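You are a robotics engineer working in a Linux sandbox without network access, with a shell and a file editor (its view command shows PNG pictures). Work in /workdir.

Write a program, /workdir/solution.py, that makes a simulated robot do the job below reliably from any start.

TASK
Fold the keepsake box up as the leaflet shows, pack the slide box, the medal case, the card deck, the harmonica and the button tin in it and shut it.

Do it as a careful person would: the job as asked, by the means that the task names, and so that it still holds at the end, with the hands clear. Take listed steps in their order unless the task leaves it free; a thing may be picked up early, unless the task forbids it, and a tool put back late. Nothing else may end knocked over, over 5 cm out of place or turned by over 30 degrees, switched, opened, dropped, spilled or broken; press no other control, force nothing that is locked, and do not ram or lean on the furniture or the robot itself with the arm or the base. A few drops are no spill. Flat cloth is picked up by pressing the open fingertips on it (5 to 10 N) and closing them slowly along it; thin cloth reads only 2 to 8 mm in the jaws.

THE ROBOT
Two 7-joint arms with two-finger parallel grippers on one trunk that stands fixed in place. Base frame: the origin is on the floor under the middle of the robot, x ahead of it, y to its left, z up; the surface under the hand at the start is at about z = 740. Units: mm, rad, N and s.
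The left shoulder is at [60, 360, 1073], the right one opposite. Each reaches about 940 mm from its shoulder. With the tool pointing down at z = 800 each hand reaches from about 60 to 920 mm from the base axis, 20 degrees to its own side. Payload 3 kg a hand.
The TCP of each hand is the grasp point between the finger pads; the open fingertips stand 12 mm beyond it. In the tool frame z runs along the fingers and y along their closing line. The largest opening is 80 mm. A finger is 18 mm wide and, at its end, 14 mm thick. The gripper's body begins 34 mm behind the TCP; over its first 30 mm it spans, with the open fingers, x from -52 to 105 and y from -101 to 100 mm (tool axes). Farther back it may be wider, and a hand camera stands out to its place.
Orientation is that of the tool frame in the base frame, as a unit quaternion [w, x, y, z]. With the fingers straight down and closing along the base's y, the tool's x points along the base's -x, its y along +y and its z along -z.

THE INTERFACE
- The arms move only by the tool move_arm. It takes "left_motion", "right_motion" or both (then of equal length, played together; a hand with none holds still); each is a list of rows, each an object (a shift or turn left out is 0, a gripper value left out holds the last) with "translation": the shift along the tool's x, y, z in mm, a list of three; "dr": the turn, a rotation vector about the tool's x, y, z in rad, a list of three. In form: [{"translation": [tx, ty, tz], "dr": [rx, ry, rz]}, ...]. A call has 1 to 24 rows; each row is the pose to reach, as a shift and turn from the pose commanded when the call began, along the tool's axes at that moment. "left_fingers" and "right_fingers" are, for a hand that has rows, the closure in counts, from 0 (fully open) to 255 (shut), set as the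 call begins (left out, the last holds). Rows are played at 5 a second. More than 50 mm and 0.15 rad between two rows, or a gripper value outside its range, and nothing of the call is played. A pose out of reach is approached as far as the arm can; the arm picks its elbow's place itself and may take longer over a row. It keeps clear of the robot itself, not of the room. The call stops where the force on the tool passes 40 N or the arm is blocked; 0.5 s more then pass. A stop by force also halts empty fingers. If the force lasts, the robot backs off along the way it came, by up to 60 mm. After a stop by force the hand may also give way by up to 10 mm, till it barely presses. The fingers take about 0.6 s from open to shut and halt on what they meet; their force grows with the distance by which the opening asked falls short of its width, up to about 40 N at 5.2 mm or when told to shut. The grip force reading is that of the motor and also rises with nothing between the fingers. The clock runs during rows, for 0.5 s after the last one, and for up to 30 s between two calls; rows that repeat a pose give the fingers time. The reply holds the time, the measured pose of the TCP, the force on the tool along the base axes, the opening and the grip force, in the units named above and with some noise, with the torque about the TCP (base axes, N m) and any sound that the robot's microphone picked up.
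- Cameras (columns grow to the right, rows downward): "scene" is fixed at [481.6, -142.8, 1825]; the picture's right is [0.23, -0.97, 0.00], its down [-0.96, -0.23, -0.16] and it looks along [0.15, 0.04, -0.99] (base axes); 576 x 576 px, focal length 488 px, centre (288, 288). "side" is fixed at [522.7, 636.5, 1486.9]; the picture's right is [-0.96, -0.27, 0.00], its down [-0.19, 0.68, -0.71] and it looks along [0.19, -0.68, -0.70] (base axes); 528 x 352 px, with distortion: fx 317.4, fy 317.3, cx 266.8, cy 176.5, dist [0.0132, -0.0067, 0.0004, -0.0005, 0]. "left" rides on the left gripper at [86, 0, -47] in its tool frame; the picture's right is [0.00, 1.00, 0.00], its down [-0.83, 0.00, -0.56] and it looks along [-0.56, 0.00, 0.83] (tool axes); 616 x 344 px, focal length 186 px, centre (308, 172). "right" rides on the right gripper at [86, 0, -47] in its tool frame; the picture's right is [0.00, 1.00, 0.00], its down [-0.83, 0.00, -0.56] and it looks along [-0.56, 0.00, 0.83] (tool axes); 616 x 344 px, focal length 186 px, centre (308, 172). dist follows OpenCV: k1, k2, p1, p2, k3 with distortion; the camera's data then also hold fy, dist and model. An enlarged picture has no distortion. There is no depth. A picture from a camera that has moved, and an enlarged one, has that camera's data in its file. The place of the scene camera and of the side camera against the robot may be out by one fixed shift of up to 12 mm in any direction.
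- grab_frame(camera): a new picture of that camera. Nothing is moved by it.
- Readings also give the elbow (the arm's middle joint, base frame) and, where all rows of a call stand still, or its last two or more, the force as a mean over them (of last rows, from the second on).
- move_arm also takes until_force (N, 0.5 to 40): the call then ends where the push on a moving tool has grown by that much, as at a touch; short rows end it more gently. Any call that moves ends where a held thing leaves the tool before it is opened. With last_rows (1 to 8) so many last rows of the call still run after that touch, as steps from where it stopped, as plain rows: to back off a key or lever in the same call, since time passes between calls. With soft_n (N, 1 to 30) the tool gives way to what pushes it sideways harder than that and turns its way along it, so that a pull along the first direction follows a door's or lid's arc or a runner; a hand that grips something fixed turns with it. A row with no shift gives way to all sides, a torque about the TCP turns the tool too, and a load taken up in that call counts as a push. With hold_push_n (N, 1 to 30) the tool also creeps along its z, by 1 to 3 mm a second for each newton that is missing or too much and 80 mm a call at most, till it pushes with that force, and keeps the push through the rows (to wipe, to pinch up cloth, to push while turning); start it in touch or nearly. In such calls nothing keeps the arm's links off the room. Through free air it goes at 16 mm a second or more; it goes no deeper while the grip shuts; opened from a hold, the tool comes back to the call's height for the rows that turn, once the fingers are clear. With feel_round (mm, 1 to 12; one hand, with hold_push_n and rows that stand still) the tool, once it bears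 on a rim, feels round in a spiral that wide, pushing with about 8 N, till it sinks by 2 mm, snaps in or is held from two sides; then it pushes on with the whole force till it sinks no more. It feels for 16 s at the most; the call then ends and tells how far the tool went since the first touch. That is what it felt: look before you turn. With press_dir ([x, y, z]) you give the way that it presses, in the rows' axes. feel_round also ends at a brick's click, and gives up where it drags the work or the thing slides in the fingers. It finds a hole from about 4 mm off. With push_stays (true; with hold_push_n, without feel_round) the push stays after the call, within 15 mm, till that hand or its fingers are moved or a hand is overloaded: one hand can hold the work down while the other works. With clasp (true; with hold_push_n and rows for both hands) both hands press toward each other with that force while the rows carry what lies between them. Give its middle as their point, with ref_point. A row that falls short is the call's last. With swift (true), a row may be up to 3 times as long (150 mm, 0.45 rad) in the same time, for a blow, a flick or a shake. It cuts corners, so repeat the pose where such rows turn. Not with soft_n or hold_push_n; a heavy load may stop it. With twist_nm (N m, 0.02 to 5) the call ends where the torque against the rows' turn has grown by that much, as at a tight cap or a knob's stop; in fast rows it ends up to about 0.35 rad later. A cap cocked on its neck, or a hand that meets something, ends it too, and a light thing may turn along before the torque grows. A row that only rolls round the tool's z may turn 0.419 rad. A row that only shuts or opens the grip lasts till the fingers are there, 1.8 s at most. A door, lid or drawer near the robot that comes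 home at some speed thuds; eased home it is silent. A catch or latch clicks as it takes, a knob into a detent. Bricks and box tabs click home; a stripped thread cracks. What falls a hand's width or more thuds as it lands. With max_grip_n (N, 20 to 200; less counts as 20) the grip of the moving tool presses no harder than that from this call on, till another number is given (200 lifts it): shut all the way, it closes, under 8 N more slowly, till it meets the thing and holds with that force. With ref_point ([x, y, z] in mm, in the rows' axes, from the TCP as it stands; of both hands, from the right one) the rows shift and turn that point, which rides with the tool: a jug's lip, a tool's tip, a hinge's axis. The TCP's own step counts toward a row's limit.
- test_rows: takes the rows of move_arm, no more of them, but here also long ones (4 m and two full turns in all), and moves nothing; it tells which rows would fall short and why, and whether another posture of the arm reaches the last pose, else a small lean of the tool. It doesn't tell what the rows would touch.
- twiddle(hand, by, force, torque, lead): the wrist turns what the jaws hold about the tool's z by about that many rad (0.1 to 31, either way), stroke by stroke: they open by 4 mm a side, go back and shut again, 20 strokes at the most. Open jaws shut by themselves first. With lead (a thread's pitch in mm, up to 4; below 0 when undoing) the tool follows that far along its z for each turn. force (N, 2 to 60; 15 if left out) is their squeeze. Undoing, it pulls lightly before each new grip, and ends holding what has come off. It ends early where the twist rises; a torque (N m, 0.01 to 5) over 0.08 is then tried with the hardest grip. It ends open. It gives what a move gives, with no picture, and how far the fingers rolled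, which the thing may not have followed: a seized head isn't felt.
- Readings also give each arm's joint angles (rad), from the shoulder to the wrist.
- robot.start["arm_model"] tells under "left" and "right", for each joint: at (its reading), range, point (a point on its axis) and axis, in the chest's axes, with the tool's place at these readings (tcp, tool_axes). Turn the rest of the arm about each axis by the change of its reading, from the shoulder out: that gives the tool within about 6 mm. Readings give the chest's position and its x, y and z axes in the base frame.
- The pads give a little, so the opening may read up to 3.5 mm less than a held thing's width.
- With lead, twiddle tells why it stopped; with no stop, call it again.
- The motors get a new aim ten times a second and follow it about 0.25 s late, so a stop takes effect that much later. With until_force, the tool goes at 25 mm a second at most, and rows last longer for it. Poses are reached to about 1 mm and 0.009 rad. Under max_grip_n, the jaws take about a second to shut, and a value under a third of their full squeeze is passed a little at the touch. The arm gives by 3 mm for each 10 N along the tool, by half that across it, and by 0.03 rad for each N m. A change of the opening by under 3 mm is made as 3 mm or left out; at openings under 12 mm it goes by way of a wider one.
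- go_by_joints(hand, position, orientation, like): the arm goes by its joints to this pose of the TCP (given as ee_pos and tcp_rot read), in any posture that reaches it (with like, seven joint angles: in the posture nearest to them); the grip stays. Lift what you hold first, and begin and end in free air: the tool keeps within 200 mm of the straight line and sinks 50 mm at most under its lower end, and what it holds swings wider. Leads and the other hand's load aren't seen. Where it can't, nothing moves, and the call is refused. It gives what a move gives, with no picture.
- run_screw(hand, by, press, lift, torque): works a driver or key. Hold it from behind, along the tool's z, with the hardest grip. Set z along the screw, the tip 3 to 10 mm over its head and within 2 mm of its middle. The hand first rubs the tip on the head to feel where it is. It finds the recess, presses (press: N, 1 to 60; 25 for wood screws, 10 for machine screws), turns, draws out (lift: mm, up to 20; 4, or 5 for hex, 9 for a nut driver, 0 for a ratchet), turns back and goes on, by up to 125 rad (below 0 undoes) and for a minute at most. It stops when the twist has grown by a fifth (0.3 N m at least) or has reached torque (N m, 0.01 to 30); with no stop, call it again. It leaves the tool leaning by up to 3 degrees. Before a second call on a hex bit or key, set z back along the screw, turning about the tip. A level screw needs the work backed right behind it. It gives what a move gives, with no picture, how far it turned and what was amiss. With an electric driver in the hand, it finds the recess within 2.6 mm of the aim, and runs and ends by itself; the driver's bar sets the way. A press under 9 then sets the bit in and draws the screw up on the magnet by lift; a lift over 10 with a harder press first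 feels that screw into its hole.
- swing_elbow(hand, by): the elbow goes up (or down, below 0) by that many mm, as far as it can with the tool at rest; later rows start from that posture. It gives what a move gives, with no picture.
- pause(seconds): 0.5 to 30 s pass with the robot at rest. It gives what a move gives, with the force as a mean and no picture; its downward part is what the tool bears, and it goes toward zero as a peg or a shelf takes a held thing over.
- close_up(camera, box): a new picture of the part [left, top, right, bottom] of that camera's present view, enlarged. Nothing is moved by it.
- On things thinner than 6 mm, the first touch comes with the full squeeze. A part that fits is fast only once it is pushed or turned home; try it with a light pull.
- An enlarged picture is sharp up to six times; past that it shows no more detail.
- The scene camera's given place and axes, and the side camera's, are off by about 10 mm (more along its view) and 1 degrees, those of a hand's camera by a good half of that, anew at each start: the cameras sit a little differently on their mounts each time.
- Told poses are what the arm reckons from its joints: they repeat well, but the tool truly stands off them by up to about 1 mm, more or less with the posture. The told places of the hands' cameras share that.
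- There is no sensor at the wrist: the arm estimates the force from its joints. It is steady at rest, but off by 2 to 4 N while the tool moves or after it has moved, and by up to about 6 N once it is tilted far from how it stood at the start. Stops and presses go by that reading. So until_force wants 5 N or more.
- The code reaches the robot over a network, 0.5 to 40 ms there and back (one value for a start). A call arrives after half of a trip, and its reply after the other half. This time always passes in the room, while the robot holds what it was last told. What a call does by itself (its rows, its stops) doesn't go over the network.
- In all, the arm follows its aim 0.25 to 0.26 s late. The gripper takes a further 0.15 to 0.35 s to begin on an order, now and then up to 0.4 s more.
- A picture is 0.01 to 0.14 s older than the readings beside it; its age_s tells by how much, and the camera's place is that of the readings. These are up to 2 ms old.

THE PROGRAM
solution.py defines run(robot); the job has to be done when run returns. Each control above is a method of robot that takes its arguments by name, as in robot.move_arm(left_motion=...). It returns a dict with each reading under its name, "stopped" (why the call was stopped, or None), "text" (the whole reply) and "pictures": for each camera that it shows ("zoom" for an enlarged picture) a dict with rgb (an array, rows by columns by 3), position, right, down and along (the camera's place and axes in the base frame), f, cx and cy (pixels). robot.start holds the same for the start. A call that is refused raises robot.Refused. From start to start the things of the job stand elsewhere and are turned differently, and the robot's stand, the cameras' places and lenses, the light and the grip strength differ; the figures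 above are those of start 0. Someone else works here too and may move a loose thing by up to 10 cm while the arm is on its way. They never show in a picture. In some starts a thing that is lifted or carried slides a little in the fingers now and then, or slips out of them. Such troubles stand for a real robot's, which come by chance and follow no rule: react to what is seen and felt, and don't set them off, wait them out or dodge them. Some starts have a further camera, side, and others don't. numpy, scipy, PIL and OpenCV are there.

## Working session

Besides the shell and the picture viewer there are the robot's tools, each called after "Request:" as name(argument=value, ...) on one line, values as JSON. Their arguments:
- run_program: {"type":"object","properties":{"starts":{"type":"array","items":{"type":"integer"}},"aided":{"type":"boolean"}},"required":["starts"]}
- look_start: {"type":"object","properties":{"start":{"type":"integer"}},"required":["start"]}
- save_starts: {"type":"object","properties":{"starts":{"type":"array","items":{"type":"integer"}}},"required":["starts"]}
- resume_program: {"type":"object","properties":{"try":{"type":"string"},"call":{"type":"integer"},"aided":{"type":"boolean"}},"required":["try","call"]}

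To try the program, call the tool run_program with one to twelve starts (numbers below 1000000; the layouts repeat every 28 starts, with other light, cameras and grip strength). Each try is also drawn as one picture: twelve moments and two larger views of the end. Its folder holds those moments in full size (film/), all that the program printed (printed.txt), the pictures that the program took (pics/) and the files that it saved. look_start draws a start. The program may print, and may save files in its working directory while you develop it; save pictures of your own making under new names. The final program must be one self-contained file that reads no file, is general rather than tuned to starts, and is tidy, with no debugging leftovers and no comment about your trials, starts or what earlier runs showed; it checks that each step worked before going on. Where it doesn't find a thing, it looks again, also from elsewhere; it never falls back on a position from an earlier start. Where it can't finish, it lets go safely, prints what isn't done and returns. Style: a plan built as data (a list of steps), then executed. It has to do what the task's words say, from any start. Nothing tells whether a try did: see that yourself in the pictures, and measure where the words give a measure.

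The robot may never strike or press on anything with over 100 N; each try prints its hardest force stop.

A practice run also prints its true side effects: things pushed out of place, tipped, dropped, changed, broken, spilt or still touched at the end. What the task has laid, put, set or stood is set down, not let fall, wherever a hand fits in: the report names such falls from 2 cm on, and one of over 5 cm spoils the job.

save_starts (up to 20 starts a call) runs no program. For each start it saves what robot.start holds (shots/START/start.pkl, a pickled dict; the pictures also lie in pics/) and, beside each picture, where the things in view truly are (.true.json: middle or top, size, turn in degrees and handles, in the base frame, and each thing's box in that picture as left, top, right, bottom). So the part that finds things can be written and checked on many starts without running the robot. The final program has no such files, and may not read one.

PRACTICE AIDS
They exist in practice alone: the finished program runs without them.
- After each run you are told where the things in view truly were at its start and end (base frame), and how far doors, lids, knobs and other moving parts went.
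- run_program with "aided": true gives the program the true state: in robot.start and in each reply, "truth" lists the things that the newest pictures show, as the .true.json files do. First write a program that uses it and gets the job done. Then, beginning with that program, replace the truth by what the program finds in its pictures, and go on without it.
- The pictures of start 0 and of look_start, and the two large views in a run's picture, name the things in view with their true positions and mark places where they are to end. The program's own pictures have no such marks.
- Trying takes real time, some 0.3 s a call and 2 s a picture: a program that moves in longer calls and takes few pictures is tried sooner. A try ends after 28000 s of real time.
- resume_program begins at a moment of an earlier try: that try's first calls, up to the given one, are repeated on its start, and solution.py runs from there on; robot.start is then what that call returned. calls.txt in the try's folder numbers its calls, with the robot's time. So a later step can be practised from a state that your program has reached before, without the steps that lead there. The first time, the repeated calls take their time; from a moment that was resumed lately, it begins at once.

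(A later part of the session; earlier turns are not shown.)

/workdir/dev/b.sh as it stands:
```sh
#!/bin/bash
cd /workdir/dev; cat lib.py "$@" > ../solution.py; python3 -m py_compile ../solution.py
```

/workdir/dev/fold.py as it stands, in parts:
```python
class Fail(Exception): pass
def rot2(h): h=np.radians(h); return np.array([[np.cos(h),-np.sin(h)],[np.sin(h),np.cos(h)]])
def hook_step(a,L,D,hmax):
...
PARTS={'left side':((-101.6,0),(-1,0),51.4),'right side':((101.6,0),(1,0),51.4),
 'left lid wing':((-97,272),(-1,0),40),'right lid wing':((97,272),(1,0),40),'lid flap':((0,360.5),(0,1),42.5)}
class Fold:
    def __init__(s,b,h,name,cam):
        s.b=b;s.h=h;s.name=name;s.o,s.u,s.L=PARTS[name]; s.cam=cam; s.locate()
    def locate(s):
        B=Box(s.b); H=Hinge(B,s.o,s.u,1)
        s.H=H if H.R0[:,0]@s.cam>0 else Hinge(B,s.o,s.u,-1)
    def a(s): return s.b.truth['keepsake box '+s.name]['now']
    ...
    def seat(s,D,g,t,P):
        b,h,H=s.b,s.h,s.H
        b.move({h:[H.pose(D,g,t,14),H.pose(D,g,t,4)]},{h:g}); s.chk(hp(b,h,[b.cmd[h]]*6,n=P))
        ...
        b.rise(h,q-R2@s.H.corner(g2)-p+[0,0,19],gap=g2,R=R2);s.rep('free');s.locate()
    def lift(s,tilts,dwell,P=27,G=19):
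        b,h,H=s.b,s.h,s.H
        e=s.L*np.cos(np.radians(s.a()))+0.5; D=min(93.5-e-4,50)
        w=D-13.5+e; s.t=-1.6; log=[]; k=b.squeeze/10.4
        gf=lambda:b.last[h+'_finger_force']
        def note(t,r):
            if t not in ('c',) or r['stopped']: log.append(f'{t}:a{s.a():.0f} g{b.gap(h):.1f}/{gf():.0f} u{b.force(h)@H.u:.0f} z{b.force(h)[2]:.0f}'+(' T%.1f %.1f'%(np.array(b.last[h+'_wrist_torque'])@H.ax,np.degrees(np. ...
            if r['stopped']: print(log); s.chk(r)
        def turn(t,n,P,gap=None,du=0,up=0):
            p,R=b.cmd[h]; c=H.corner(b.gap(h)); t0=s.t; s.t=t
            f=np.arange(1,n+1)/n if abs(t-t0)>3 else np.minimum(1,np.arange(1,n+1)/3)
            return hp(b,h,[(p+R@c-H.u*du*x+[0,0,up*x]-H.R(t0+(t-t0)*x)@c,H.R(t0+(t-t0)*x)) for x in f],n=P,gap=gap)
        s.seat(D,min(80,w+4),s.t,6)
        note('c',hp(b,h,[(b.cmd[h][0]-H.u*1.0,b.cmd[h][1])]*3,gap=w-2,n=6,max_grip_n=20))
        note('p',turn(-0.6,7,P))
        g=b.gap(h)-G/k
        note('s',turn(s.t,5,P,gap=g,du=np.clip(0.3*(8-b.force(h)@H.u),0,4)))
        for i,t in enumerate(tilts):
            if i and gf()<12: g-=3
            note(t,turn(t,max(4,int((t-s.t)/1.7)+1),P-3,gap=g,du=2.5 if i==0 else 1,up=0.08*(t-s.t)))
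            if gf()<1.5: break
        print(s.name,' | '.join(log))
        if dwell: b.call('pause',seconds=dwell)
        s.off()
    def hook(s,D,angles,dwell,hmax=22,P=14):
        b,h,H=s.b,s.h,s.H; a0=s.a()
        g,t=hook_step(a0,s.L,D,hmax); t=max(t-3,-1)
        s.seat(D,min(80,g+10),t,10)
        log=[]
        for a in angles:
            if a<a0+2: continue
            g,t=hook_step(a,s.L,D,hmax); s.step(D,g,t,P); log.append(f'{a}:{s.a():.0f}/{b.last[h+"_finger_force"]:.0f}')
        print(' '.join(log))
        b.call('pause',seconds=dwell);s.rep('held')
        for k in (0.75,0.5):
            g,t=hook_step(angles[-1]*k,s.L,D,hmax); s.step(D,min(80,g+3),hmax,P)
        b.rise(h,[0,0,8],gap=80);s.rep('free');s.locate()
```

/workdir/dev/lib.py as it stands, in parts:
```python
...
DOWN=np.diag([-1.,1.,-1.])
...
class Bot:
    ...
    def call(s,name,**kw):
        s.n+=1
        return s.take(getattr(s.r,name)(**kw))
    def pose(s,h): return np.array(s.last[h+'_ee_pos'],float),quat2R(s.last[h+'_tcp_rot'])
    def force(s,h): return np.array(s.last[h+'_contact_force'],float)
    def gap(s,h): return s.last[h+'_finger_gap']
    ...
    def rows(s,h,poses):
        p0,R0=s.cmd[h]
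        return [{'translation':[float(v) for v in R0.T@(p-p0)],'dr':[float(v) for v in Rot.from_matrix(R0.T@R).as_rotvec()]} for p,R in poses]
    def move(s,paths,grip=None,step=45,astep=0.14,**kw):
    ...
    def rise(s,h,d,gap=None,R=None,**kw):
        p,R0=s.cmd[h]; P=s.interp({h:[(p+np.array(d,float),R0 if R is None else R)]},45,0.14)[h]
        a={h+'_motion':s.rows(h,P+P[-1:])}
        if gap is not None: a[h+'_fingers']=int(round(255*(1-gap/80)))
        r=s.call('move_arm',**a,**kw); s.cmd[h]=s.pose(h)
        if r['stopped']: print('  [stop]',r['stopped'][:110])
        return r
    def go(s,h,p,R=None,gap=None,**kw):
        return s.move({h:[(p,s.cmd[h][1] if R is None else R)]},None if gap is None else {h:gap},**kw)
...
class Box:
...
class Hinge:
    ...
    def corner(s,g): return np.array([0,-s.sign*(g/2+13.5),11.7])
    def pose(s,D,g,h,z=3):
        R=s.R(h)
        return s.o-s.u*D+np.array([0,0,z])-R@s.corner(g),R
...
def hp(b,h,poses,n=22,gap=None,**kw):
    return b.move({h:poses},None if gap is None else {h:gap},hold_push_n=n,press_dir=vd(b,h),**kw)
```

Request:
run_program(starts=[10], aided=true)

```text
start 10: the program ran to its end; ended at 164 s after 128 calls; force stops 0; side effects: none; picture: runs/034_start10/film.png
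truly, at the start (base frame, mm): keepsake box middle [622.0, -43.0, 741.0], turned -4.0 degrees; slide box middle [656.0, 464.0, 750.0], turned 52.0 degrees; keepsake box inside top [622.0, -42.0, 743.0], turned -4.0 degrees; medal case middle [811.0, 419.0, 750.0], turned -10.0 degrees; card deck middle [537.0, -503.0, 749.0], turned -175.0 degrees; harmonica middle [652.0, -360.0, 749.0], turned 114.0 degrees; button tin middle [883.0, -291.0, 750.0], turned -138.0 degrees; keepsake box inner wall middle [607.0, -232.0, 741.0], turned to 0.0 degrees (shut 90.0, open 0.0); keepsake box left front ear middle [485.0, -166.0, 741.0], turned to -0.0 degrees (shut 90.0, open 0.0); keepsake box wall top middle [610.0, -204.0, 741.0], turned to -0.0 degrees (shut 90.0, open 0.0); keepsake box left back ear middle [505.0, 97.0, 741.0], turned to 0.0 degrees (shut 90.0, open 0.0); keepsake box back wall middle [632.0, 88.0, 741.0], turned to -0.0 degrees (shut 90.0, open 0.0); keepsake box front wall middle [612.0, -175.0, 741.0], turned to -0.0 degrees (shut 90.0, open 0.0); keepsake box left lid wing middle [524.0, 227.0, 741.0], turned to 0.0 degrees (shut 90.0, open 0.0); keepsake box lid middle [641.0, 215.0, 741.0], turned to 0.0 degrees (shut 90.0, open 0.0); keepsake box left side middle [495.0, -34.0, 741.0], turned to 0.0 degrees (shut 90.0, open 0.0)
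truly, at the end (base frame, mm): keepsake box middle [618.0, -44.0, 741.0], turned -5.0 degrees; slide box middle [656.0, 464.0, 750.0], turned 52.0 degrees; keepsake box inside top [618.0, -42.0, 743.0], turned -5.0 degrees; medal case middle [811.0, 419.0, 750.0], turned -10.0 degrees; card deck middle [537.0, -503.0, 749.0], turned -175.0 degrees; harmonica middle [652.0, -360.0, 749.0], turned 114.0 degrees; button tin middle [883.0, -291.0, 750.0], turned -138.0 degrees; keepsake box right side middle [745.0, -54.0, 742.0], turned to 0.0 degrees (shut 90.0, open 0.0); keepsake box right front ear middle [734.0, -186.0, 742.0], turned to 0.0 degrees (shut 90.0, open 0.0); keepsake box right back ear middle [755.0, 77.0, 742.0], turned to 0.0 degrees (shut 90.0, open 0.0); keepsake box front wall middle [608.0, -176.0, 742.0], turned to 0.0 degrees (shut 90.0, open 0.0); keepsake box back wall middle [629.0, 88.0, 742.0], turned to 0.0 degrees (shut 90.0, open 0.0); keepsake box wall top middle [605.0, -204.0, 742.0], turned to -0.0 degrees (shut 90.0, open 0.0); keepsake box inner wall middle [603.0, -233.0, 742.0], turned to -0.0 degrees (shut 90.0, open 0.0); keepsake box left lid wing middle [523.0, 228.0, 742.0], turned to 0.0 degrees (shut 90.0, open 0.0); keepsake box left side middle [491.0, -33.0, 742.0], turned to 0.2 degrees (shut 90.0, open 0.0)
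truly, parts that move: keepsake box inner wall turns from 90 (shut) to 0 (open) degrees: 0 at the start, 0 to 0 on the way, -0 at the end; keepsake box left front ear turns from 90 (shut) to 0 (open) degrees: -0 at the start, -0 to -0 on the way, 0 at the end; keepsake box wall top turns from 90 (shut) to 0 (open) degrees: -0 at the start, -0 to -0 on the way, -0 at the end; keepsake box left back ear turns from 90 (shut) to 0 (open) degrees: 0 at the start, 0 to 0 on the way, 0 at the end; keepsake box back wall turns from 90 (shut) to 0 (open) degrees: -0 at the start, -0 to -0 on the way, 0 at the end; keepsake box front wall turns from 90 (shut) to 0 (open) degrees: -0 at the start, -0 to -0 on the way, 0 at the end; keepsake box left lid wing turns from 90 (shut) to 0 (open) degrees: 0 at the start, 0 to 0 on the way, 0 at the end; keepsake box lid turns from 90 (shut) to 0 (open) degrees: 0 at the start, 0 to 0 on the way, 0 at the end
left side G7 t0 -1.78 z754.0 t-1.78 g72.1>71.8/6 u3 z18 | t2.7 g71.3/6 u2 z13 a 6.6 6.5 6.5 6.5 6.5 6.5 6.5 6.5 g71.3/6
left side G10 t0 -1.78 z753.7 t-1.69 g73.2>72.9/9 u3 z21 | t2.6 g72.6/8 u3 z17 a 6.7 6.7 6.7 6.7 6.7 6.7 6.7 6.7 g72.6/9
left side G13 t0 -1.78 z753.8 t-1.78 g72.1>71.3/11 u2 z23 | t2.4 g71.0/10 u5 z22 a 6.1 6.1 6.1 6.1 6.1 6.1 6.1 6.1 g71.0/10
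left side G16 t0 -1.85 z753.8 t-1.69 g72.4>71.3/14 u5 z25 | t2.4 g71.0/14 u6 z22 a 6.3 6.3 6.3 6.3 6.3 6.3 6.3 6.3 g71.0/13
right side G7 t0 -1.79 z753.8 t-1.71 g73.4>72.4/4 u-2 z20 | t3.2 g70.5/0 u-2 z17 a 1.3 1.3 1.3 1.3 1.3 1.3 1.3 1.3 g70.5/1
right side G10 t0 -1.71 z753.8 t-1.63 g74.0>72.6/6 u-2 z22 | t3.6 g70.7/2 u-3 z18 a 0.6 0.6 0.6 0.6 0.6 0.6 0.6 0.5 g70.7/1
right side G13 t0 -1.62 z753.7 t-1.62 g73.4>73.2/12 u-1 z23 | t3.3 g72.9/11 u1 z21 a 7.6 7.6 7.6 7.6 7.6 7.6 7.6 7.6 g72.9/11
right side G16 t0 -1.70 z753.9 t-1.63 g73.2>71.6/12 u-3 z26 | t3.2 g71.3/11 u2 z22 a 7.2 7.2 7.2 7.2 7.2 7.2 7.2 7.2 g71.3/11
```

```bash
cd /workdir
cat > dev/e9.py <<'EOF'
def rel(b,h,poses,gap=None,**kw):
    a={h+'_motion':b.rows(h,poses)}
    if gap is not None: a[h+'_fingers']=int(round(255*(1-min(80,max(0,gap))/80)))
    r=b.call('move_arm',**a,**kw); b.cmd[h]=poses[-1]
    if r['stopped']: b.cmd[h]=b.pose(h); raise Fail()
    return r
def run(robot):
    b=Bot(robot); B=Box(b)
    b.move({'left':[([480,380,950],DOWN)],'right':[b.cmd['right']]},{'left':0,'right':0});b.call('pause',seconds=0.5);b.squeeze=b.last['left_finger_force']*1.3;print(b.squeeze)
    for h,name,cam in (('right','left side',[0,-1,0]),('right','right side',[0,-1,0]),('left','left lid wing',[0,1,0]),('left','right lid wing',[0,1,0]),('left','lid flap',[-1,0,0])):
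      if name=='left lid wing': b.go('right',[500,-380,950],DOWN)
      b.call('grab_frame',camera='scene')
      F=Fold(b,h,name,cam)
      b.move({h:[F.H.pose(38,80,0,110)]},{h:80}); b.call('grab_frame',camera=h);F.locate()
      for G,P in ((13,25),):
        H=F.H; e=F.L+0.5; D=93.5-e-5; w=D-13.5+e; k=b.squeeze/10.4
        tl=lambda:np.degrees(np.arcsin(b.pose(h)[1][:,2]@H.u))
        gf=lambda:b.last[h+'_finger_force']
        def turn(t0,t,n,gap=None,up=0):
            p,R=b.cmd[h]; c=H.corner(b.gap(h))
            rel(b,h,[(p+R@c+[0,0,up*x]-H.R(t0+(t-t0)*x)@c,H.R(t0+(t-t0)*x)) for x in np.arange(1,n+1)/n],gap)
        try:
            F.seat(D,80,-1.6,6)
            hp(b,h,[(b.cmd[h][0]-H.u*1.0,b.cmd[h][1])]*3,gap=w-2,n=6,max_grip_n=20)
            hp(b,h,[b.cmd[h]]*6,n=P)
            t=-1.6; s=f'{name} '
            turn(t,-0.9,2); t=-0.9; g0=b.gap(h); g=g0-G/k+gf()/k
            rel(b,h,[b.cmd[h]]*4,gap=g)
            s+=f' t{tl():.2f} g{g0}>{b.gap(h)}/{gf():.0f} u{b.force(h)@H.u:.0f} z{b.force(h)[2]:.0f}'
            for t2 in (4,8,12,16,20,24):
                if gf()<G-4 and t>0: g-=3
                turn(t,t2,2,gap=g,up=0.25*(b.force(h)[2]-P+3)); t=t2
                s+=f' |{t}: a{F.a():.0f} g{b.gap(h)}/{gf():.0f} u{b.force(h)@H.u:.0f} z{b.force(h)[2]:.0f}'
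                if gf()<2: break
            print(s)
        except Fail: print('stop',s)
        b.rise(h,[0,0,22],gap=80); F.locate(); print('  rest',F.a())
      b.rise(h,[0,0,80],gap=80)
EOF
dev/b.sh fold.py e9.py
```

```text
(no output)
```

Request:
run_program(starts=[10], aided=true)

```text
start 10: the program ran to its end; ended at 108 s after 75 calls; force stops 0; side effects: none; picture: runs/035_start10/film.png
truly, at the start (base frame, mm): keepsake box middle [622.0, -43.0, 741.0], turned -4.0 degrees; slide box middle [656.0, 464.0, 750.0], turned 52.0 degrees; keepsake box inside top [622.0, -42.0, 743.0], turned -4.0 degrees; medal case middle [811.0, 419.0, 750.0], turned -10.0 degrees; card deck middle [537.0, -503.0, 749.0], turned -175.0 degrees; harmonica middle [652.0, -360.0, 749.0], turned 114.0 degrees; button tin middle [883.0, -291.0, 750.0], turned -138.0 degrees; keepsake box inner wall middle [607.0, -232.0, 741.0], turned to 0.0 degrees (shut 90.0, open 0.0); keepsake box left front ear middle [485.0, -166.0, 741.0], turned to -0.0 degrees (shut 90.0, open 0.0); keepsake box wall top middle [610.0, -204.0, 741.0], turned to -0.0 degrees (shut 90.0, open 0.0); keepsake box left back ear middle [505.0, 97.0, 741.0], turned to 0.0 degrees (shut 90.0, open 0.0); keepsake box back wall middle [632.0, 88.0, 741.0], turned to -0.0 degrees (shut 90.0, open 0.0); keepsake box front wall middle [612.0, -175.0, 741.0], turned to -0.0 degrees (shut 90.0, open 0.0); keepsake box left lid wing middle [524.0, 227.0, 741.0], turned to 0.0 degrees (shut 90.0, open 0.0); keepsake box lid middle [641.0, 215.0, 741.0], turned to 0.0 degrees (shut 90.0, open 0.0); keepsake box left side middle [495.0, -34.0, 741.0], turned to 0.0 degrees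 (shut 90.0, open 0.0)
truly, at the end (base frame, mm): keepsake box middle [617.0, -42.0, 742.0], turned -4.0 degrees; slide box middle [656.0, 464.0, 750.0], turned 52.0 degrees; keepsake box inside top [617.0, -40.0, 743.0], turned -4.0 degrees; medal case middle [811.0, 419.0, 750.0], turned -10.0 degrees; card deck middle [537.0, -503.0, 749.0], turned -175.0 degrees; harmonica middle [652.0, -360.0, 749.0], turned 114.0 degrees; button tin middle [883.0, -291.0, 750.0], turned -138.0 degrees; keepsake box lid flap middle [641.0, 339.0, 742.0], turned to 1.7 degrees (shut 90.0, open 0.0); keepsake box lid middle [633.0, 217.0, 741.0], turned to -0.0 degrees (shut 90.0, open 0.0); keepsake box right lid wing middle [751.0, 213.0, 742.0], turned to 0.0 degrees (shut 90.0, open 0.0); keepsake box left lid wing middle [517.0, 228.0, 742.0], turned to 0.0 degrees (shut 90.0, open 0.0); keepsake box back wall middle [625.0, 90.0, 741.0], turned to -0.0 degrees (shut 90.0, open 0.0); keepsake box inner wall middle [605.0, -231.0, 742.0], turned to -0.0 degrees (shut 90.0, open 0.0); keepsake box left back ear middle [499.0, 98.0, 745.0], turned to 0.0 degrees (shut 90.0, open 0.0); keepsake box right back ear middle [752.0, 82.0, 742.0], turned to 0.0 degrees (shut 90.0, open 0.0); keepsake box wall top middle [606.0, -203.0, 742.0], turned to -0.0 degrees (shut 90.0, open 0.0)
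truly, parts that move: keepsake box inner wall turns from 90 (shut) to 0 (open) degrees: 0 at the start, 0 to 0 on the way, -0 at the end; keepsake box left front ear turns from 90 (shut) to 0 (open) degrees: -0 at the start, -0 to -0 on the way, 0 at the end; keepsake box wall top turns from 90 (shut) to 0 (open) degrees: -0 at the start, -0 to -0 on the way, -0 at the end; keepsake box left back ear turns from 90 (shut) to 0 (open) degrees: 0 at the start, 0 to 0 on the way, 0 at the end; keepsake box back wall turns from 90 (shut) to 0 (open) degrees: -0 at the start, -0 to -0 on the way, -0 at the end; keepsake box front wall turns from 90 (shut) to 0 (open) degrees: -0 at the start, -0 to -0 on the way, 0 at the end; keepsake box left lid wing turns from 90 (shut) to 0 (open) degrees: 0 at the start, 0 to 13.7 on the way, 0 at the end; keepsake box lid turns from 90 (shut) to 0 (open) degrees: 0 at the start, 0 to 0 on the way, -0 at the end
23.66
left side  t-1.87 g72.6>71.0/10 u5 z23 |4: a6 g70.7/9 u5 z18 |8: a11 g70.5/8 u5 z19 |12: a17 g68.9/12 u7 z19 |16: a22 g68.3/10 u9 z21 |20: a29 g67.2/7 u7 z22 |24: a8 g60.2/0 u-2 z17
  rest 8.4
right side  t-1.63 g73.7>71.8/7 u-4 z25 |4: a7 g71.6/6 u3 z18 |8: a12 g71.0/13 u1 z21 |12: a0 g64.8/0 u-1 z19
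  rest 0.0
left lid wing  t-1.70 g73.7>73.4/12 u5 z25 |4: a7 g72.9/10 u4 z19 |8: a14 g72.6/10 u6 z18 |12: a0 g67.5/0 u1 z16
  rest 0.0
right lid wing  t-1.63 g73.4>72.9/12 u-3 z25 |4: a8 g72.4/10 u1 z18 |8: a0 g68.6/1 u-3 z20
  rest 0.0
lid flap  t-1.60 g74.0>73.2/11 u-0 z25 |4: a7 g72.9/11 u1 z18 |8: a14 g72.4/9 u1 z18 |12: a2 g68.0/0 u-1 z20
  rest 1.7
```

```bash
cd /workdir
python3 - <<'EOF'
s=open('/workdir/dev/fold.py').read()
i=s.index("    def lift(s,"); j=s.index("    def hook(s,")
new='''    def u(s): return s.b.force(s.h)@s.H.u
    def P(s): return s.b.force(s.h)[2]
    def T(s): return np.array(s.b.last[s.h+'_wrist_torque'])@s.H.ax
    def gf(s): return s.b.last[s.h+'_finger_force']
    def tl(s): return np.degrees(np.arcsin(s.b.pose(s.h)[1][:,2]@s.H.u))
    def turn(s,t,n,gap=None,du=0,up=0,hold=0,**kw):
        b,h,H=s.b,s.h,s.H
        p,R=b.cmd[h]; c=H.corner(b.gap(h)); t0=s.t; s.t=t
        rows=[(p+R@c-H.u*du*x+[0,0,up*x]-H.R(t0+(t-t0)*x)@c,H.R(t0+(t-t0)*x)) for x in np.arange(1,n+1)/n]
        return rel(b,h,rows+rows[-1:]*hold,gap,**kw)
    def note(s,tag,full=False):
        s.log.append(f'{tag}:a{s.a():.0f} g{s.b.gap(s.h):.1f}/{s.gf():.0f} u{s.u():.0f} z{s.P():.0f}'+(f' T{s.T():.1f} {s.tl():.1f} c{s.t:.1f}' if full else ''))
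    def lift(s,tilts,dwell,P=28,U=6):
        b,h,H=s.b,s.h,s.H; a0=s.a()
        e=s.L*np.cos(np.radians(a0))+0.5; D=min(93.5-e-5,50)
        w=D-13.5+e; s.t=-1.6; s.log=[]
        try:
            s.seat(D,min(80,w+5),s.t,6)
            s.turn(s.t,2,gap=w-2,du=1,hold=2,max_grip_n=20)
            for i in range(3):
                dP=P-s.P(); du=U-s.u(); dT=-0.55-s.T()
                if i==0: dT=0; du=0
                s.turn(s.t+np.clip(-1.7*dT-0.085*du,-1.5,1.5),3,du=np.clip(0.2*du,-2,2),up=-0.28*dP,hold=1)
            s.note('p',True)
            g=b.gap(h)-11 if a0<2 else b.gap(h)-6
            s.turn(s.t,4,gap=g); s.note('s',True)
            for t in tilts:
                if a0>=2 and s.gf()<7: g-=3
                s.turn(t,max(2,int((t-s.t)/2.5+1)),gap=g,du=np.clip(0.2*(U-s.u()),-1,2),up=0.28*(s.P()-P+1)); s.note(t)
                if b.gap(h)<g+0.7 and a0<2: break
            b.call('pause',seconds=dwell)
        except Fail: s.note('STOP')
        print(s.name,' |'.join(s.log))
        s.turn(s.t,2,gap=min(80,b.gap(h)+6),up=4)
        b.rise(h,[0,0,22],gap=80); s.locate(); print('  rest',s.a(),b.truth['keepsake box']['centre'])
'''
s=s[:i]+new+s[j:]
s=s.replace("s.o,s.u,s.L=PARTS","s.o,s.ud,s.L=PARTS").replace("s.o,s.u,1)","s.o,s.ud,1)").replace("s.o,s.u,-1)","s.o,s.ud,-1)")
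s=s.replace("def rot2(h)",'''def rel(b,h,poses,gap=None,**kw):
    a={h+'_motion':b.rows(h,poses)}
    if gap is not None: a[h+'_fingers']=int(round(255*(1-min(80,max(0,gap))/80)))
    r=b.call('move_arm',**a,**kw); b.cmd[h]=poses[-1]
    if r['stopped']: b.cmd[h]=b.pose(h); print('stop',r['stopped'][:60]); raise Fail()
    return r
def rot2(h)''')
open('/workdir/dev/fold.py','w').write(s)
EOF
cat > dev/e9.py <<'EOF'
def run(robot):
    b=Bot(robot); B=Box(b)
    b.move({'left':[([480,380,950],DOWN)],'right':[b.cmd['right']]},{'left':0,'right':0});b.call('pause',seconds=0.5);print(b.last['left_finger_force'])
    for h,name,cam in (('right','left side',[0,-1,0]),('right','right side',[0,-1,0]),('left','left lid wing',[0,1,0]),('left','right lid wing',[0,1,0]),('left','lid flap',[-1,0,0])):
      if name=='left lid wing': b.go('right',[500,-380,950],DOWN)
      b.call('grab_frame',camera='scene')
      F=Fold(b,h,name,cam)
      b.move({h:[F.H.pose(38,80,0,110)]},{h:80}); b.call('grab_frame',camera=h);F.locate()
      F.lift((4,9,14),1)
      b.rise(h,[0,0,80],gap=80)
EOF
dev/b.sh fold.py e9.py
```

```text
(no output)
```

Request:
run_program(starts=[10,5], aided=true)

```text
start 10: the program ran to its end; ended at 124 s after 81 calls; force stops 2, the hardest at 40 N; side effects: none; picture: runs/036_start10/film.png
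truly, at the start (base frame, mm): keepsake box middle [622.0, -43.0, 741.0], turned -4.0 degrees; slide box middle [656.0, 464.0, 750.0], turned 52.0 degrees; keepsake box inside top [622.0, -42.0, 743.0], turned -4.0 degrees; medal case middle [811.0, 419.0, 750.0], turned -10.0 degrees; card deck middle [537.0, -503.0, 749.0], turned -175.0 degrees; harmonica middle [652.0, -360.0, 749.0], turned 114.0 degrees; button tin middle [883.0, -291.0, 750.0], turned -138.0 degrees; keepsake box inner wall middle [607.0, -232.0, 741.0], turned to 0.0 degrees (shut 90.0, open 0.0); keepsake box left front ear middle [485.0, -166.0, 741.0], turned to -0.0 degrees (shut 90.0, open 0.0); keepsake box wall top middle [610.0, -204.0, 741.0], turned to -0.0 degrees (shut 90.0, open 0.0); keepsake box left back ear middle [505.0, 97.0, 741.0], turned to 0.0 degrees (shut 90.0, open 0.0); keepsake box back wall middle [632.0, 88.0, 741.0], turned to -0.0 degrees (shut 90.0, open 0.0); keepsake box front wall middle [612.0, -175.0, 741.0], turned to -0.0 degrees (shut 90.0, open 0.0); keepsake box left lid wing middle [524.0, 227.0, 741.0], turned to 0.0 degrees (shut 90.0, open 0.0); keepsake box lid middle [641.0, 215.0, 741.0], turned to 0.0 degrees (shut 90.0, open 0.0); keepsake box left side middle [495.0, -34.0, 741.0], turned to 0.0 degrees (shut 90.0, open 0.0)
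truly, at the end (base frame, mm): keepsake box middle [620.0, -47.0, 742.0], turned -4.0 degrees; slide box middle [656.0, 464.0, 750.0], turned 52.0 degrees; keepsake box inside top [620.0, -45.0, 743.0], turned -4.0 degrees; medal case middle [811.0, 419.0, 750.0], turned -10.0 degrees; card deck middle [537.0, -503.0, 749.0], turned -175.0 degrees; harmonica middle [652.0, -360.0, 749.0], turned 114.0 degrees; button tin middle [883.0, -291.0, 750.0], turned -138.0 degrees; keepsake box lid flap middle [644.0, 334.0, 744.0], turned to 7.1 degrees (shut 90.0, open 0.0); keepsake box lid middle [636.0, 212.0, 741.0], turned to 0.0 degrees (shut 90.0, open 0.0); keepsake box right lid wing middle [753.0, 208.0, 742.0], turned to 0.1 degrees (shut 90.0, open 0.0); keepsake box left lid wing middle [519.0, 223.0, 742.0], turned to 2.3 degrees (shut 90.0, open 0.0); keepsake box back wall middle [628.0, 85.0, 742.0], turned to -0.0 degrees (shut 90.0, open 0.0); keepsake box inner wall middle [608.0, -236.0, 742.0], turned to -0.0 degrees (shut 90.0, open 0.0); keepsake box right back ear middle [755.0, 77.0, 742.0], turned to 0.1 degrees (shut 90.0, open 0.0); keepsake box wall top middle [609.0, -207.0, 742.0], turned to -0.0 degrees (shut 90.0, open 0.0); keepsake box left back ear middle [501.0, 93.0, 742.0], turned to 0.0 degrees (shut 90.0, open 0.0)
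truly, parts that move: keepsake box inner wall turns from 90 (shut) to 0 (open) degrees: 0 at the start, 0 to 0 on the way, -0 at the end; keepsake box left front ear turns from 90 (shut) to 0 (open) degrees: -0 at the start, -0 to -0 on the way, 0 at the end; keepsake box wall top turns from 90 (shut) to 0 (open) degrees: -0 at the start, -0 to -0 on the way, -0 at the end; keepsake box left back ear turns from 90 (shut) to 0 (open) degrees: 0 at the start, 0 to 0 on the way, 0 at the end; keepsake box back wall turns from 90 (shut) to 0 (open) degrees: -0 at the start, -0.1 to -0 on the way, -0 at the end; keepsake box front wall turns from 90 (shut) to 0 (open) degrees: -0 at the start, -0 to 0.2 on the way, 0.1 at the end; keepsake box left lid wing turns from 90 (shut) to 0 (open) degrees: 0 at the start, 0 to 14 on the way, 2.3 at the end; keepsake box lid turns from 90 (shut) to 0 (open) degrees: 0 at the start, 0 to 0.1 on the way, 0 at the end
18.2
stop stopped in row 1 (right hand): the force on the tool passed 
left side p:a0 g72.1/0 u9 z26 T-0.6 -1.6 c-0.7 |STOP:a0 g67.8/2 u-1 z-1
  rest 0.2 [627.0, -43.0, 741.0]
stop stopped in row 2 (right hand): the force on the tool passed 
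right side p:a0 g72.9/0 u0 z24 T-0.2 -1.7 c-2.3 |s:a0 g67.2/11 u8 z22 T-0.2 -1.8 c-2.3 |STOP:a0 g73.2/0 u1 z-1
  rest 0.2 [625.0, -42.0, 742.0]
left lid wing p:a0 g73.7/2 u10 z25 T-0.5 -1.7 c-0.2 |s:a0 g73.2/18 u10 z25 T-0.7 -1.7 c-0.2 |4:a6 g72.9/17 u9 z22 |9:a14 g72.4/16 u8 z24 |14:a2 g64.8/0 u-0 z22
  rest 2.3 [624.0, -43.0, 742.0]
right lid wing p:a0 g73.2/1 u2 z23 T-0.1 -1.7 c-2.0 |s:a0 g68.9/15 u8 z21 T-0.5 -1.7 c-2.0 |4:a8 g68.3/14 u9 z21 |9:a15 g67.8/12 u6 z24 |14:a0 g61.8/0 u-2 z25
  rest 0.1 [621.0, -43.0, 742.0]
lid flap p:a0 g73.4/2 u3 z28 T-0.3 -1.6 c-1.0 |s:a0 g69.4/16 u6 z26 T-0.4 -1.7 c-1.0 |4:a8 g69.1/16 u6 z21 |9:a16 g68.6/14 u7 z23 |14:a24 g67.5/11 u5 z24
  rest 7.1 [620.0, -47.0, 742.0]

start 5: the program ran to its end; ended at 131 s after 85 calls; force stops 1, the hardest at 40 N; side effects: none; picture: runs/036_start5/film.png
truly, at the start (base frame, mm): keepsake box middle [604.0, -97.0, 741.0], turned -6.0 degrees; slide box middle [520.0, 317.0, 750.0], turned -32.0 degrees; keepsake box inside top [604.0, -95.0, 743.0], turned -6.0 degrees; medal case middle [684.0, 371.0, 750.0], turned -71.0 degrees; card deck middle [502.0, -373.0, 749.0], turned -84.0 degrees; harmonica middle [858.0, -383.0, 749.0], turned 59.0 degrees; button tin middle [606.0, -476.0, 750.0], turned -9.0 degrees; keepsake box left front ear middle [464.0, -216.0, 741.0], turned to -0.0 degrees (shut 90.0, open 0.0); keepsake box wall top middle [588.0, -257.0, 741.0], turned to -0.0 degrees (shut 90.0, open 0.0); keepsake box inner wall middle [585.0, -285.0, 741.0], turned to 0.0 degrees (shut 90.0, open 0.0); keepsake box front wall middle [591.0, -228.0, 741.0], turned to -0.0 degrees (shut 90.0, open 0.0); keepsake box left side middle [477.0,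 -84.0, 741.0], turned to 0.0 degrees (shut 90.0, open 0.0); keepsake box left back ear middle [490.0, 47.0, 741.0], turned to 0.0 degrees (shut 90.0, open 0.0); keepsake box left lid wing middle [512.0, 176.0, 741.0], turned to 0.0 degrees (shut 90.0, open 0.0); keepsake box back wall middle [616.0, 35.0, 741.0], turned to -0.0 degrees (shut 90.0, open 0.0); keepsake box lid middle [629.0, 161.0, 741.0], turned to 0.0 degrees (shut 90.0, open 0.0)
truly, at the end (base frame, mm): keepsake box middle [596.0, -101.0, 742.0], turned -5.0 degrees; slide box middle [514.0, 319.0, 750.0], turned -30.0 degrees; keepsake box inside top [596.0, -100.0, 743.0], turned -5.0 degrees; medal case middle [684.0, 371.0, 750.0], turned -71.0 degrees; card deck middle [502.0, -373.0, 749.0], turned -84.0 degrees; harmonica middle [858.0, -383.0, 749.0], turned 59.0 degrees; button tin middle [606.0, -476.0, 750.0], turned -9.0 degrees; keepsake box lid flap middle [632.0, 279.0, 744.0], turned to 6.8 degrees (shut 90.0, open 0.0); keepsake box lid middle [621.0, 157.0, 741.0], turned to 0.0 degrees (shut 90.0, open 0.0); keepsake box left lid wing middle [504.0, 172.0, 744.0], turned to 7.2 degrees (shut 90.0, open 0.0); keepsake box right lid wing middle [738.0, 149.0, 744.0], turned to 7.4 degrees (shut 90.0, open 0.0); keepsake box inner wall middle [578.0, -290.0, 742.0], turned to -0.0 degrees (shut 90.0, open 0.0); keepsake box wall top middle [581.0, -262.0, 742.0], turned to -0.0 degrees (shut 90.0, open 0.0); keepsake box back wall middle [609.0, 30.0, 741.0], turned to -0.0 degrees (shut 90.0, open 0.0); keepsake box left front ear middle [457.0, -221.0, 742.0], turned to -0.0 degrees (shut 90.0, open 0.0); keepsake box front wall middle [583.0, -233.0, 742.0], turned to 0.0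 degrees (shut 90.0, open 0.0)
truly, parts that move: keepsake box left front ear turns from 90 (shut) to 0 (open) degrees: -0 at the start, -0 to -0 on the way, -0 at the end; keepsake box wall top turns from 90 (shut) to 0 (open) degrees: -0 at the start, -0 to -0 on the way, -0 at the end; keepsake box inner wall turns from 90 (shut) to 0 (open) degrees: 0 at the start, 0 to 0 on the way, -0 at the end; keepsake box front wall turns from 90 (shut) to 0 (open) degrees: -0 at the start, -0 to 0.1 on the way, 0 at the end; keepsake box left side turns from 90 (shut) to 0 (open) degrees: 0 at the start, 0 to 1 on the way, 1 at the end; keepsake box left back ear turns from 90 (shut) to 0 (open) degrees: 0 at the start, 0 to 0 on the way, 0 at the end; keepsake box left lid wing turns from 90 (shut) to 0 (open) degrees: 0 at the start, 0 to 23.2 on the way, 7.2 at the end; keepsake box back wall turns from 90 (shut) to 0 (open) degrees: -0 at the start, -0.1 to -0 on the way, -0 at the end
17.5
stop stopped in row 2 (right hand): the force on the tool passed 
left side p:a0 g72.6/0 u8 z26 T-0.7 -1.9 c-0.3 |s:a0 g72.2/17 u7 z24 T-0.8 -1.9 c-0.3 |STOP:a1 g66.5/0 u-0 z0
  rest 1.0 [608.0, -96.0, 742.0]
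right side p:a0 g73.7/1 u-1 z25 T-0.2 -1.9 c-2.5 |s:a0 g68.0/13 u6 z21 T-0.2 -2.0 c-2.5 |4:a7 g66.9/10 u7 z20 |9:a14 g66.5/9 u6 z22 |14:a21 g65.7/7 u7 z25
  rest 5.2 [601.0, -96.0, 742.0]
left lid wing p:a0 g72.6/0 u8 z25 T-0.5 -1.6 c-0.2 |s:a0 g71.8/17 u8 z25 T-0.7 -1.5 c-0.2 |4:a6 g71.8/16 u9 z22 |9:a14 g71.1/14 u7 z22 |14:a23 g69.9/18 u6 z24
  rest 7.2 [602.0, -97.0, 742.0]
right lid wing p:a0 g72.6/0 u-2 z26 T-0.1 -1.9 c-2.3 |s:a0 g67.3/15 u5 z24 T-0.2 -1.9 c-2.3 |4:a8 g66.9/13 u9 z20 |9:a16 g66.1/12 u6 z23 |14:a24 g65.4/10 u4 z25
  rest 7.4 [596.0, -97.0, 742.0]
lid flap p:a0 g72.6/0 u5 z26 T-0.5 -1.7 c-1.1 |s:a0 g67.6/15 u8 z26 T-0.3 -1.7 c-1.1 |4:a7 g67.6/14 u8 z19 |9:a15 g66.9/12 u8 z23 |14:a23 g66.1/11 u6 z24
  rest 6.8 [596.0, -101.0, 742.0]
```

```bash
cd /workdir; python3 - <<'EOF'
s=open('/workdir/dev/fold.py').read()
s=s.replace("P=28,U=6","P=28,U=3").replace("dT=-0.55-s.T()","dT=0.15-s.T()")
s=s.replace("if i==0: dT=0; du=0","if i==0: dT=0.3; du=0")
s=s.replace("g=b.gap(h)-11 if a0<2 else b.gap(h)-6","g=b.gap(h)-11.5/b.k")
s=s.replace("""                if a0>=2 and s.gf()<7: g-=3
                s.turn(t,max(2,int((t-s.t)/2.5+1)),gap=g,du=np.clip(0.2*(U-s.u()),-1,2),up=0.28*(s.P()-P+1)); s.note(t)
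                if b.gap(h)<g+0.7 and a0<2: break""","""                if s.gf()<8 and s.t>0: g-=3
                s.turn(t,max(2,int((t-s.t)/2.5+1)),gap=g,du=np.clip(0.2*(U+2-s.u()),-1,2),up=0.28*(s.P()-P+2)-(1.3 if s.t<0 else 0)); s.note(t)
                if s.gf()<1.5: break""")
open('/workdir/dev/fold.py','w').write(s)
s=open('/workdir/dev/e9.py').read()
s=s.replace("B=Box(b)","B=Box(b); b.k=2.3")
open('/workdir/dev/e9.py','w').write(s)
EOF
dev/b.sh fold.py e9.py
```

```text
(no output)
```

Request:
run_program(starts=[10], aided=true)

```text
start 10: the program crashed; ended at 22 s after 17 calls; force stops 1, the hardest at 40 N; side effects: keep box is still touched; picture: runs/037_start10/film.png
truly, at the start (base frame, mm): keepsake box middle [622.0, -43.0, 741.0], turned -4.0 degrees; slide box middle [656.0, 464.0, 750.0], turned 52.0 degrees; keepsake box inside top [622.0, -42.0, 743.0], turned -4.0 degrees; medal case middle [811.0, 419.0, 750.0], turned -10.0 degrees; card deck middle [537.0, -503.0, 749.0], turned -175.0 degrees; harmonica middle [652.0, -360.0, 749.0], turned 114.0 degrees; button tin middle [883.0, -291.0, 750.0], turned -138.0 degrees; keepsake box inner wall middle [607.0, -232.0, 741.0], turned to 0.0 degrees (shut 90.0, open 0.0); keepsake box left front ear middle [485.0, -166.0, 741.0], turned to -0.0 degrees (shut 90.0, open 0.0); keepsake box wall top middle [610.0, -204.0, 741.0], turned to -0.0 degrees (shut 90.0, open 0.0); keepsake box left back ear middle [505.0, 97.0, 741.0], turned to 0.0 degrees (shut 90.0, open 0.0); keepsake box back wall middle [632.0, 88.0, 741.0], turned to -0.0 degrees (shut 90.0, open 0.0); keepsake box front wall middle [612.0, -175.0, 741.0], turned to -0.0 degrees (shut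 90.0, open 0.0); keepsake box left lid wing middle [524.0, 227.0, 741.0], turned to 0.0 degrees (shut 90.0, open 0.0); keepsake box lid middle [641.0, 215.0, 741.0], turned to 0.0 degrees (shut 90.0, open 0.0); keepsake box left side middle [495.0, -34.0, 741.0], turned to 0.0 degrees (shut 90.0, open 0.0)
truly, at the end (base frame, mm): keepsake box middle [623.0, -44.0, 741.0], turned -5.0 degrees; slide box middle [656.0, 464.0, 750.0], turned 52.0 degrees; keepsake box inside top [624.0, -42.0, 743.0], turned -5.0 degrees; medal case middle [811.0, 419.0, 750.0], turned -10.0 degrees; card deck middle [537.0, -503.0, 749.0], turned -175.0 degrees; harmonica middle [652.0, -360.0, 749.0], turned 114.0 degrees; button tin middle [883.0, -291.0, 750.0], turned -138.0 degrees; keepsake box left side middle [497.0, -33.0, 743.0], turned to 4.3 degrees (shut 90.0, open 0.0); keepsake box left front ear middle [485.0, -165.0, 743.0], turned to 0.0 degrees (shut 90.0, open 0.0); keepsake box left back ear middle [508.0, 98.0, 743.0], turned to 0.0 degrees (shut 90.0, open 0.0); keepsake box front wall middle [612.0, -176.0, 742.0], turned to 0.2 degrees (shut 90.0, open 0.0); keepsake box back wall middle [635.0, 88.0, 742.0], turned to 0.0 degrees (shut 90.0, open 0.0); keepsake box wall top middle [609.0, -205.0, 742.0], turned to -0.0 degrees (shut 90.0, open 0.0); keepsake box inner wall middle [607.0, -233.0, 742.0], turned to 0.0 degrees (shut 90.0, open 0.0); keepsake box right side middle [750.0, -55.0, 742.0], turned to 0.0 degrees (shut 90.0, open 0.0); keepsake box left lid wing middle [529.0, 228.0, 742.0], turned to 0.0 degrees (shut 90.0, open 0.0)
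truly, parts that move: keepsake box inner wall turns from 90 (shut) to 0 (open) degrees: 0 at the start, 0 to 0 on the way, 0 at the end; keepsake box left front ear turns from 90 (shut) to 0 (open) degrees: -0 at the start, -0 to -0 on the way, 0 at the end; keepsake box wall top turns from 90 (shut) to 0 (open) degrees: -0 at the start, -0 to -0 on the way, -0 at the end; keepsake box left back ear turns from 90 (shut) to 0 (open) degrees: 0 at the start, 0 to 0 on the way, 0 at the end; keepsake box back wall turns from 90 (shut) to 0 (open) degrees: -0 at the start, -0 to -0 on the way, 0 at the end; keepsake box front wall turns from 90 (shut) to 0 (open) degrees: -0 at the start, -0 to 0.2 on the way, 0.2 at the end; keepsake box left lid wing turns from 90 (shut) to 0 (open) degrees: 0 at the start, 0 to 0 on the way, 0 at the end; keepsake box lid turns from 90 (shut) to 0 (open) degrees: 0 at the start, 0 to 0 on the way, 0 at the end
18.4
left side p:a0 g72.9/0 u5 z24 T0.1 -1.9 c-1.2 |s:a-0 g70.7/7 u3 z24 T-0.1 -1.8 c-1.2 |4:a5 g70.5/6 u6 z24 |9:a12 g69.9/13 u7 z22 |14:a19 g69.4/12 u8 z25
stop stopped in row 2 (right hand): the force on the tool passed 
Traceback (most recent call last):
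  File "solution.py", line 221, in run
    F.lift((4,9,14),1)
    ~~~~~~^^^^^^^^^^^^
  File "solution.py", line 198, in lift
    s.turn(s.t,2,gap=min(80,b.gap(h)+6),up=4)
    ~~~~~~^^^^^^^^^^^^^^^^^^^^^^^^^^^^^^^^^^^
  File "solution.py", line 174, in turn
    return rel(b,h,rows+rows[-1:]*hold,gap,**kw)
  File "solution.py", line 127, in rel
    if r['stopped']: b.cmd[h]=b.pose(h); print('stop',r['stopped'][:60]); raise Fail()
                                                                          ^^^^^^^^^^^^
<run_path>.Fail
```

```bash
cd /workdir; python3 - <<'EOF'
s=open('/workdir/dev/fold.py').read()
s=s.replace("        s.turn(s.t,2,gap=min(80,b.gap(h)+6),up=4)\n","        s.turn(s.t,1,up=6.5)\n")
open('/workdir/dev/fold.py','w').write(s)
EOF
dev/b.sh fold.py e9.py
```

```text
(no output)
```

Request:
run_program(starts=[10], aided=true)

```text
start 10: the program ran to its end; ended at 111 s after 83 calls; force stops 1, the hardest at 40 N; side effects: none; picture: runs/038_start10/film.png
truly, at the start (base frame, mm): keepsake box middle [622.0, -43.0, 741.0], turned -4.0 degrees; slide box middle [656.0, 464.0, 750.0], turned 52.0 degrees; keepsake box inside top [622.0, -42.0, 743.0], turned -4.0 degrees; medal case middle [811.0, 419.0, 750.0], turned -10.0 degrees; card deck middle [537.0, -503.0, 749.0], turned -175.0 degrees; harmonica middle [652.0, -360.0, 749.0], turned 114.0 degrees; button tin middle [883.0, -291.0, 750.0], turned -138.0 degrees; keepsake box inner wall middle [607.0, -232.0, 741.0], turned to 0.0 degrees (shut 90.0, open 0.0); keepsake box left front ear middle [485.0, -166.0, 741.0], turned to -0.0 degrees (shut 90.0, open 0.0); keepsake box wall top middle [610.0, -204.0, 741.0], turned to -0.0 degrees (shut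 90.0, open 0.0); keepsake box left back ear middle [505.0, 97.0, 741.0], turned to 0.0 degrees (shut 90.0, open 0.0); keepsake box back wall middle [632.0, 88.0, 741.0], turned to -0.0 degrees (shut 90.0, open 0.0); keepsake box front wall middle [612.0, -175.0, 741.0], turned to -0.0 degrees (shut 90.0, open 0.0); keepsake box left lid wing middle [524.0, 227.0, 741.0], turned to 0.0 degrees (shut 90.0, open 0.0); keepsake box lid middle [641.0, 215.0, 741.0], turned to 0.0 degrees (shut 90.0, open 0.0); keepsake box left side middle [495.0, -34.0, 741.0], turned to 0.0 degrees (shut 90.0, open 0.0)
truly, at the end (base frame, mm): keepsake box middle [618.0, -43.0, 742.0], turned -5.0 degrees; slide box middle [656.0, 464.0, 750.0], turned 52.0 degrees; keepsake box inside top [619.0, -41.0, 743.0], turned -5.0 degrees; medal case middle [811.0, 419.0, 750.0], turned -10.0 degrees; card deck middle [537.0, -503.0, 749.0], turned -175.0 degrees; harmonica middle [652.0, -360.0, 749.0], turned 114.0 degrees; button tin middle [883.0, -291.0, 750.0], turned -138.0 degrees; keepsake box lid flap middle [650.0, 338.0, 744.0], turned to 7.9 degrees (shut 90.0, open 0.0); keepsake box lid middle [640.0, 216.0, 741.0], turned to 0.0 degrees (shut 90.0, open 0.0); keepsake box right lid wing middle [757.0, 210.0, 742.0], turned to 0.1 degrees (shut 90.0, open 0.0); keepsake box left lid wing middle [523.0, 229.0, 742.0], turned to 1.0 degrees (shut 90.0, open 0.0); keepsake box back wall middle [629.0, 89.0, 742.0], turned to -0.0 degrees (shut 90.0, open 0.0); keepsake box inner wall middle [603.0, -231.0, 742.0], turned to -0.0 degrees (shut 90.0, open 0.0); keepsake box right back ear middle [756.0, 78.0, 742.0], turned to 0.0 degrees (shut 90.0, open 0.0); keepsake box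 left back ear middle [503.0, 99.0, 742.0], turned to 0.1 degrees (shut 90.0, open 0.0); keepsake box wall top middle [605.0, -203.0, 742.0], turned to -0.0 degrees (shut 90.0, open 0.0)
truly, parts that move: keepsake box inner wall turns from 90 (shut) to 0 (open) degrees: 0 at the start, 0 to 0 on the way, -0 at the end; keepsake box left front ear turns from 90 (shut) to 0 (open) degrees: -0 at the start, -0 to -0 on the way, 0 at the end; keepsake box wall top turns from 90 (shut) to 0 (open) degrees: -0 at the start, -0 to -0 on the way, -0 at the end; keepsake box left back ear turns from 90 (shut) to 0 (open) degrees: 0 at the start, 0 to 0.1 on the way, 0.1 at the end; keepsake box back wall turns from 90 (shut) to 0 (open) degrees: -0 at the start, -0 to 0.1 on the way, -0 at the end; keepsake box front wall turns from 90 (shut) to 0 (open) degrees: -0 at the start, -0 to 0.1 on the way, 0 at the end; keepsake box left lid wing turns from 90 (shut) to 0 (open) degrees: 0 at the start, 0 to 14.6 on the way, 1 at the end; keepsake box lid turns from 90 (shut) to 0 (open) degrees: 0 at the start, 0 to 0 on the way, 0 at the end
18.2
stop stopped in row 1 (right hand): the force on the tool passed 
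left side p:a0 g72.9/1 u4 z25 T0.2 -1.8 c-1.6 |STOP:a0 g67.8/0 u-0 z1
  rest 0.1 [623.0, -43.0, 742.0]
right side p:a0 g72.9/0 u-5 z25 T0.5 -1.8 c-3.6 |s:a0 g70.5/6 u-1 z23 T0.3 -1.9 c-3.6 |4:a7 g69.9/4 u8 z20 |9:a14 g69.1/9 u7 z21 |14:a0 g64.5/0 u-2 z23
  rest 0.3 [621.0, -43.0, 742.0]
left lid wing p:a0 g74.0/1 u6 z26 T0.0 -1.7 c-1.1 |s:a0 g73.7/12 u7 z26 T0.1 -1.7 c-1.1 |4:a6 g73.2/11 u8 z24 |9:a15 g72.6/9 u9 z23 |14:a1 g67.8/0 u-0 z20
  rest 1.0 [620.0, -43.0, 742.0]
right lid wing p:a0 g72.6/0 u-3 z26 T0.4 -1.8 c-3.8 |s:a0 g69.4/5 u4 z25 T0.5 -1.9 c-3.8 |4:a8 g68.9/4 u9 z19 |9:a0 g64.5/0 u0 z24
  rest 0.1 [619.0, -43.0, 742.0]
lid flap p:a0 g73.4/1 u1 z27 T0.5 -1.8 c-2.8 |s:a0 g71.3/7 u2 z27 T0.3 -1.8 c-2.8 |4:a7 g70.7/6 u7 z20 |9:a16 g69.9/11 u5 z22 |14:a24 g69.1/9 u6 z23
  rest 7.9 [618.0, -43.0, 742.0]
```

```bash
cd /workdir; python3 - <<'EOF'
s=open('/workdir/dev/fold.py').read()
i=s.index("    def lift(s,"); j=s.index("    def hook(s,")
new='''    def lift(s,tilts,dwell,P=30,G=18):
        b,h,H=s.b,s.h,s.H; a0=s.a()
        e=s.L*np.cos(np.radians(a0))+0.5; D=min(93.5-e-5,50)
        w=D-13.5+e; s.t=-1.6; s.log=[]
        try:
            s.seat(D,min(80,w+5),s.t,6)
            s.turn(s.t,2,gap=w-2,du=1,hold=2,max_grip_n=21)
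            for i in range(2):
                dP=P-2-s.P(); du=3-s.u(); dT=-0.2-s.T()
                if i==0: dT=0; du=0
                s.turn(s.t+np.clip(-1.7*dT-0.085*du,-1.5,1.5),3,du=np.clip(0.2*du,-2,2),up=-0.28*dP,hold=1)
            g=b.gap(h)-8/b.k
            s.turn(s.t,4,gap=g); s.note('s',True)
            s.turn(1.5,3,du=np.clip(0.2*(7-s.u()),-1,2),up=0.28*(s.P()-P)-1.3)
            s.turn(2.5,2,du=np.clip(0.2*(8-s.u()),-1,2),up=0.28*(s.P()-P));s.note('t')
            g=b.gap(h)-(G+3)/b.k
            s.turn(s.t,4,gap=g); s.note('s')
            for t in tilts:
                s.turn(t,max(2,int((t-s.t)/1.5+1)),gap=g,du=np.clip(0.2*(9-s.u()),-1,2),up=0.28*(s.P()-P)); s.note(t)
                if s.gf()<1.5: break
            b.call('pause',seconds=dwell)
            s.turn(s.t,1,up=8)
        except Fail: s.note('STOP')
        print(s.name,' |'.join(s.log))
        b.rise(h,[0,0,22],gap=80); s.locate(); print('  rest',s.a(),b.truth['keepsake box']['centre'])
'''
s=s[:i]+new+s[j:]
open('/workdir/dev/fold.py','w').write(s)
s=open('/workdir/dev/e9.py').read()
s=s.replace("(4,9,14)","(8,11,14)")
open('/workdir/dev/e9.py','w').write(s)
EOF
dev/b.sh fold.py e9.py
```

```text
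(no output)
```

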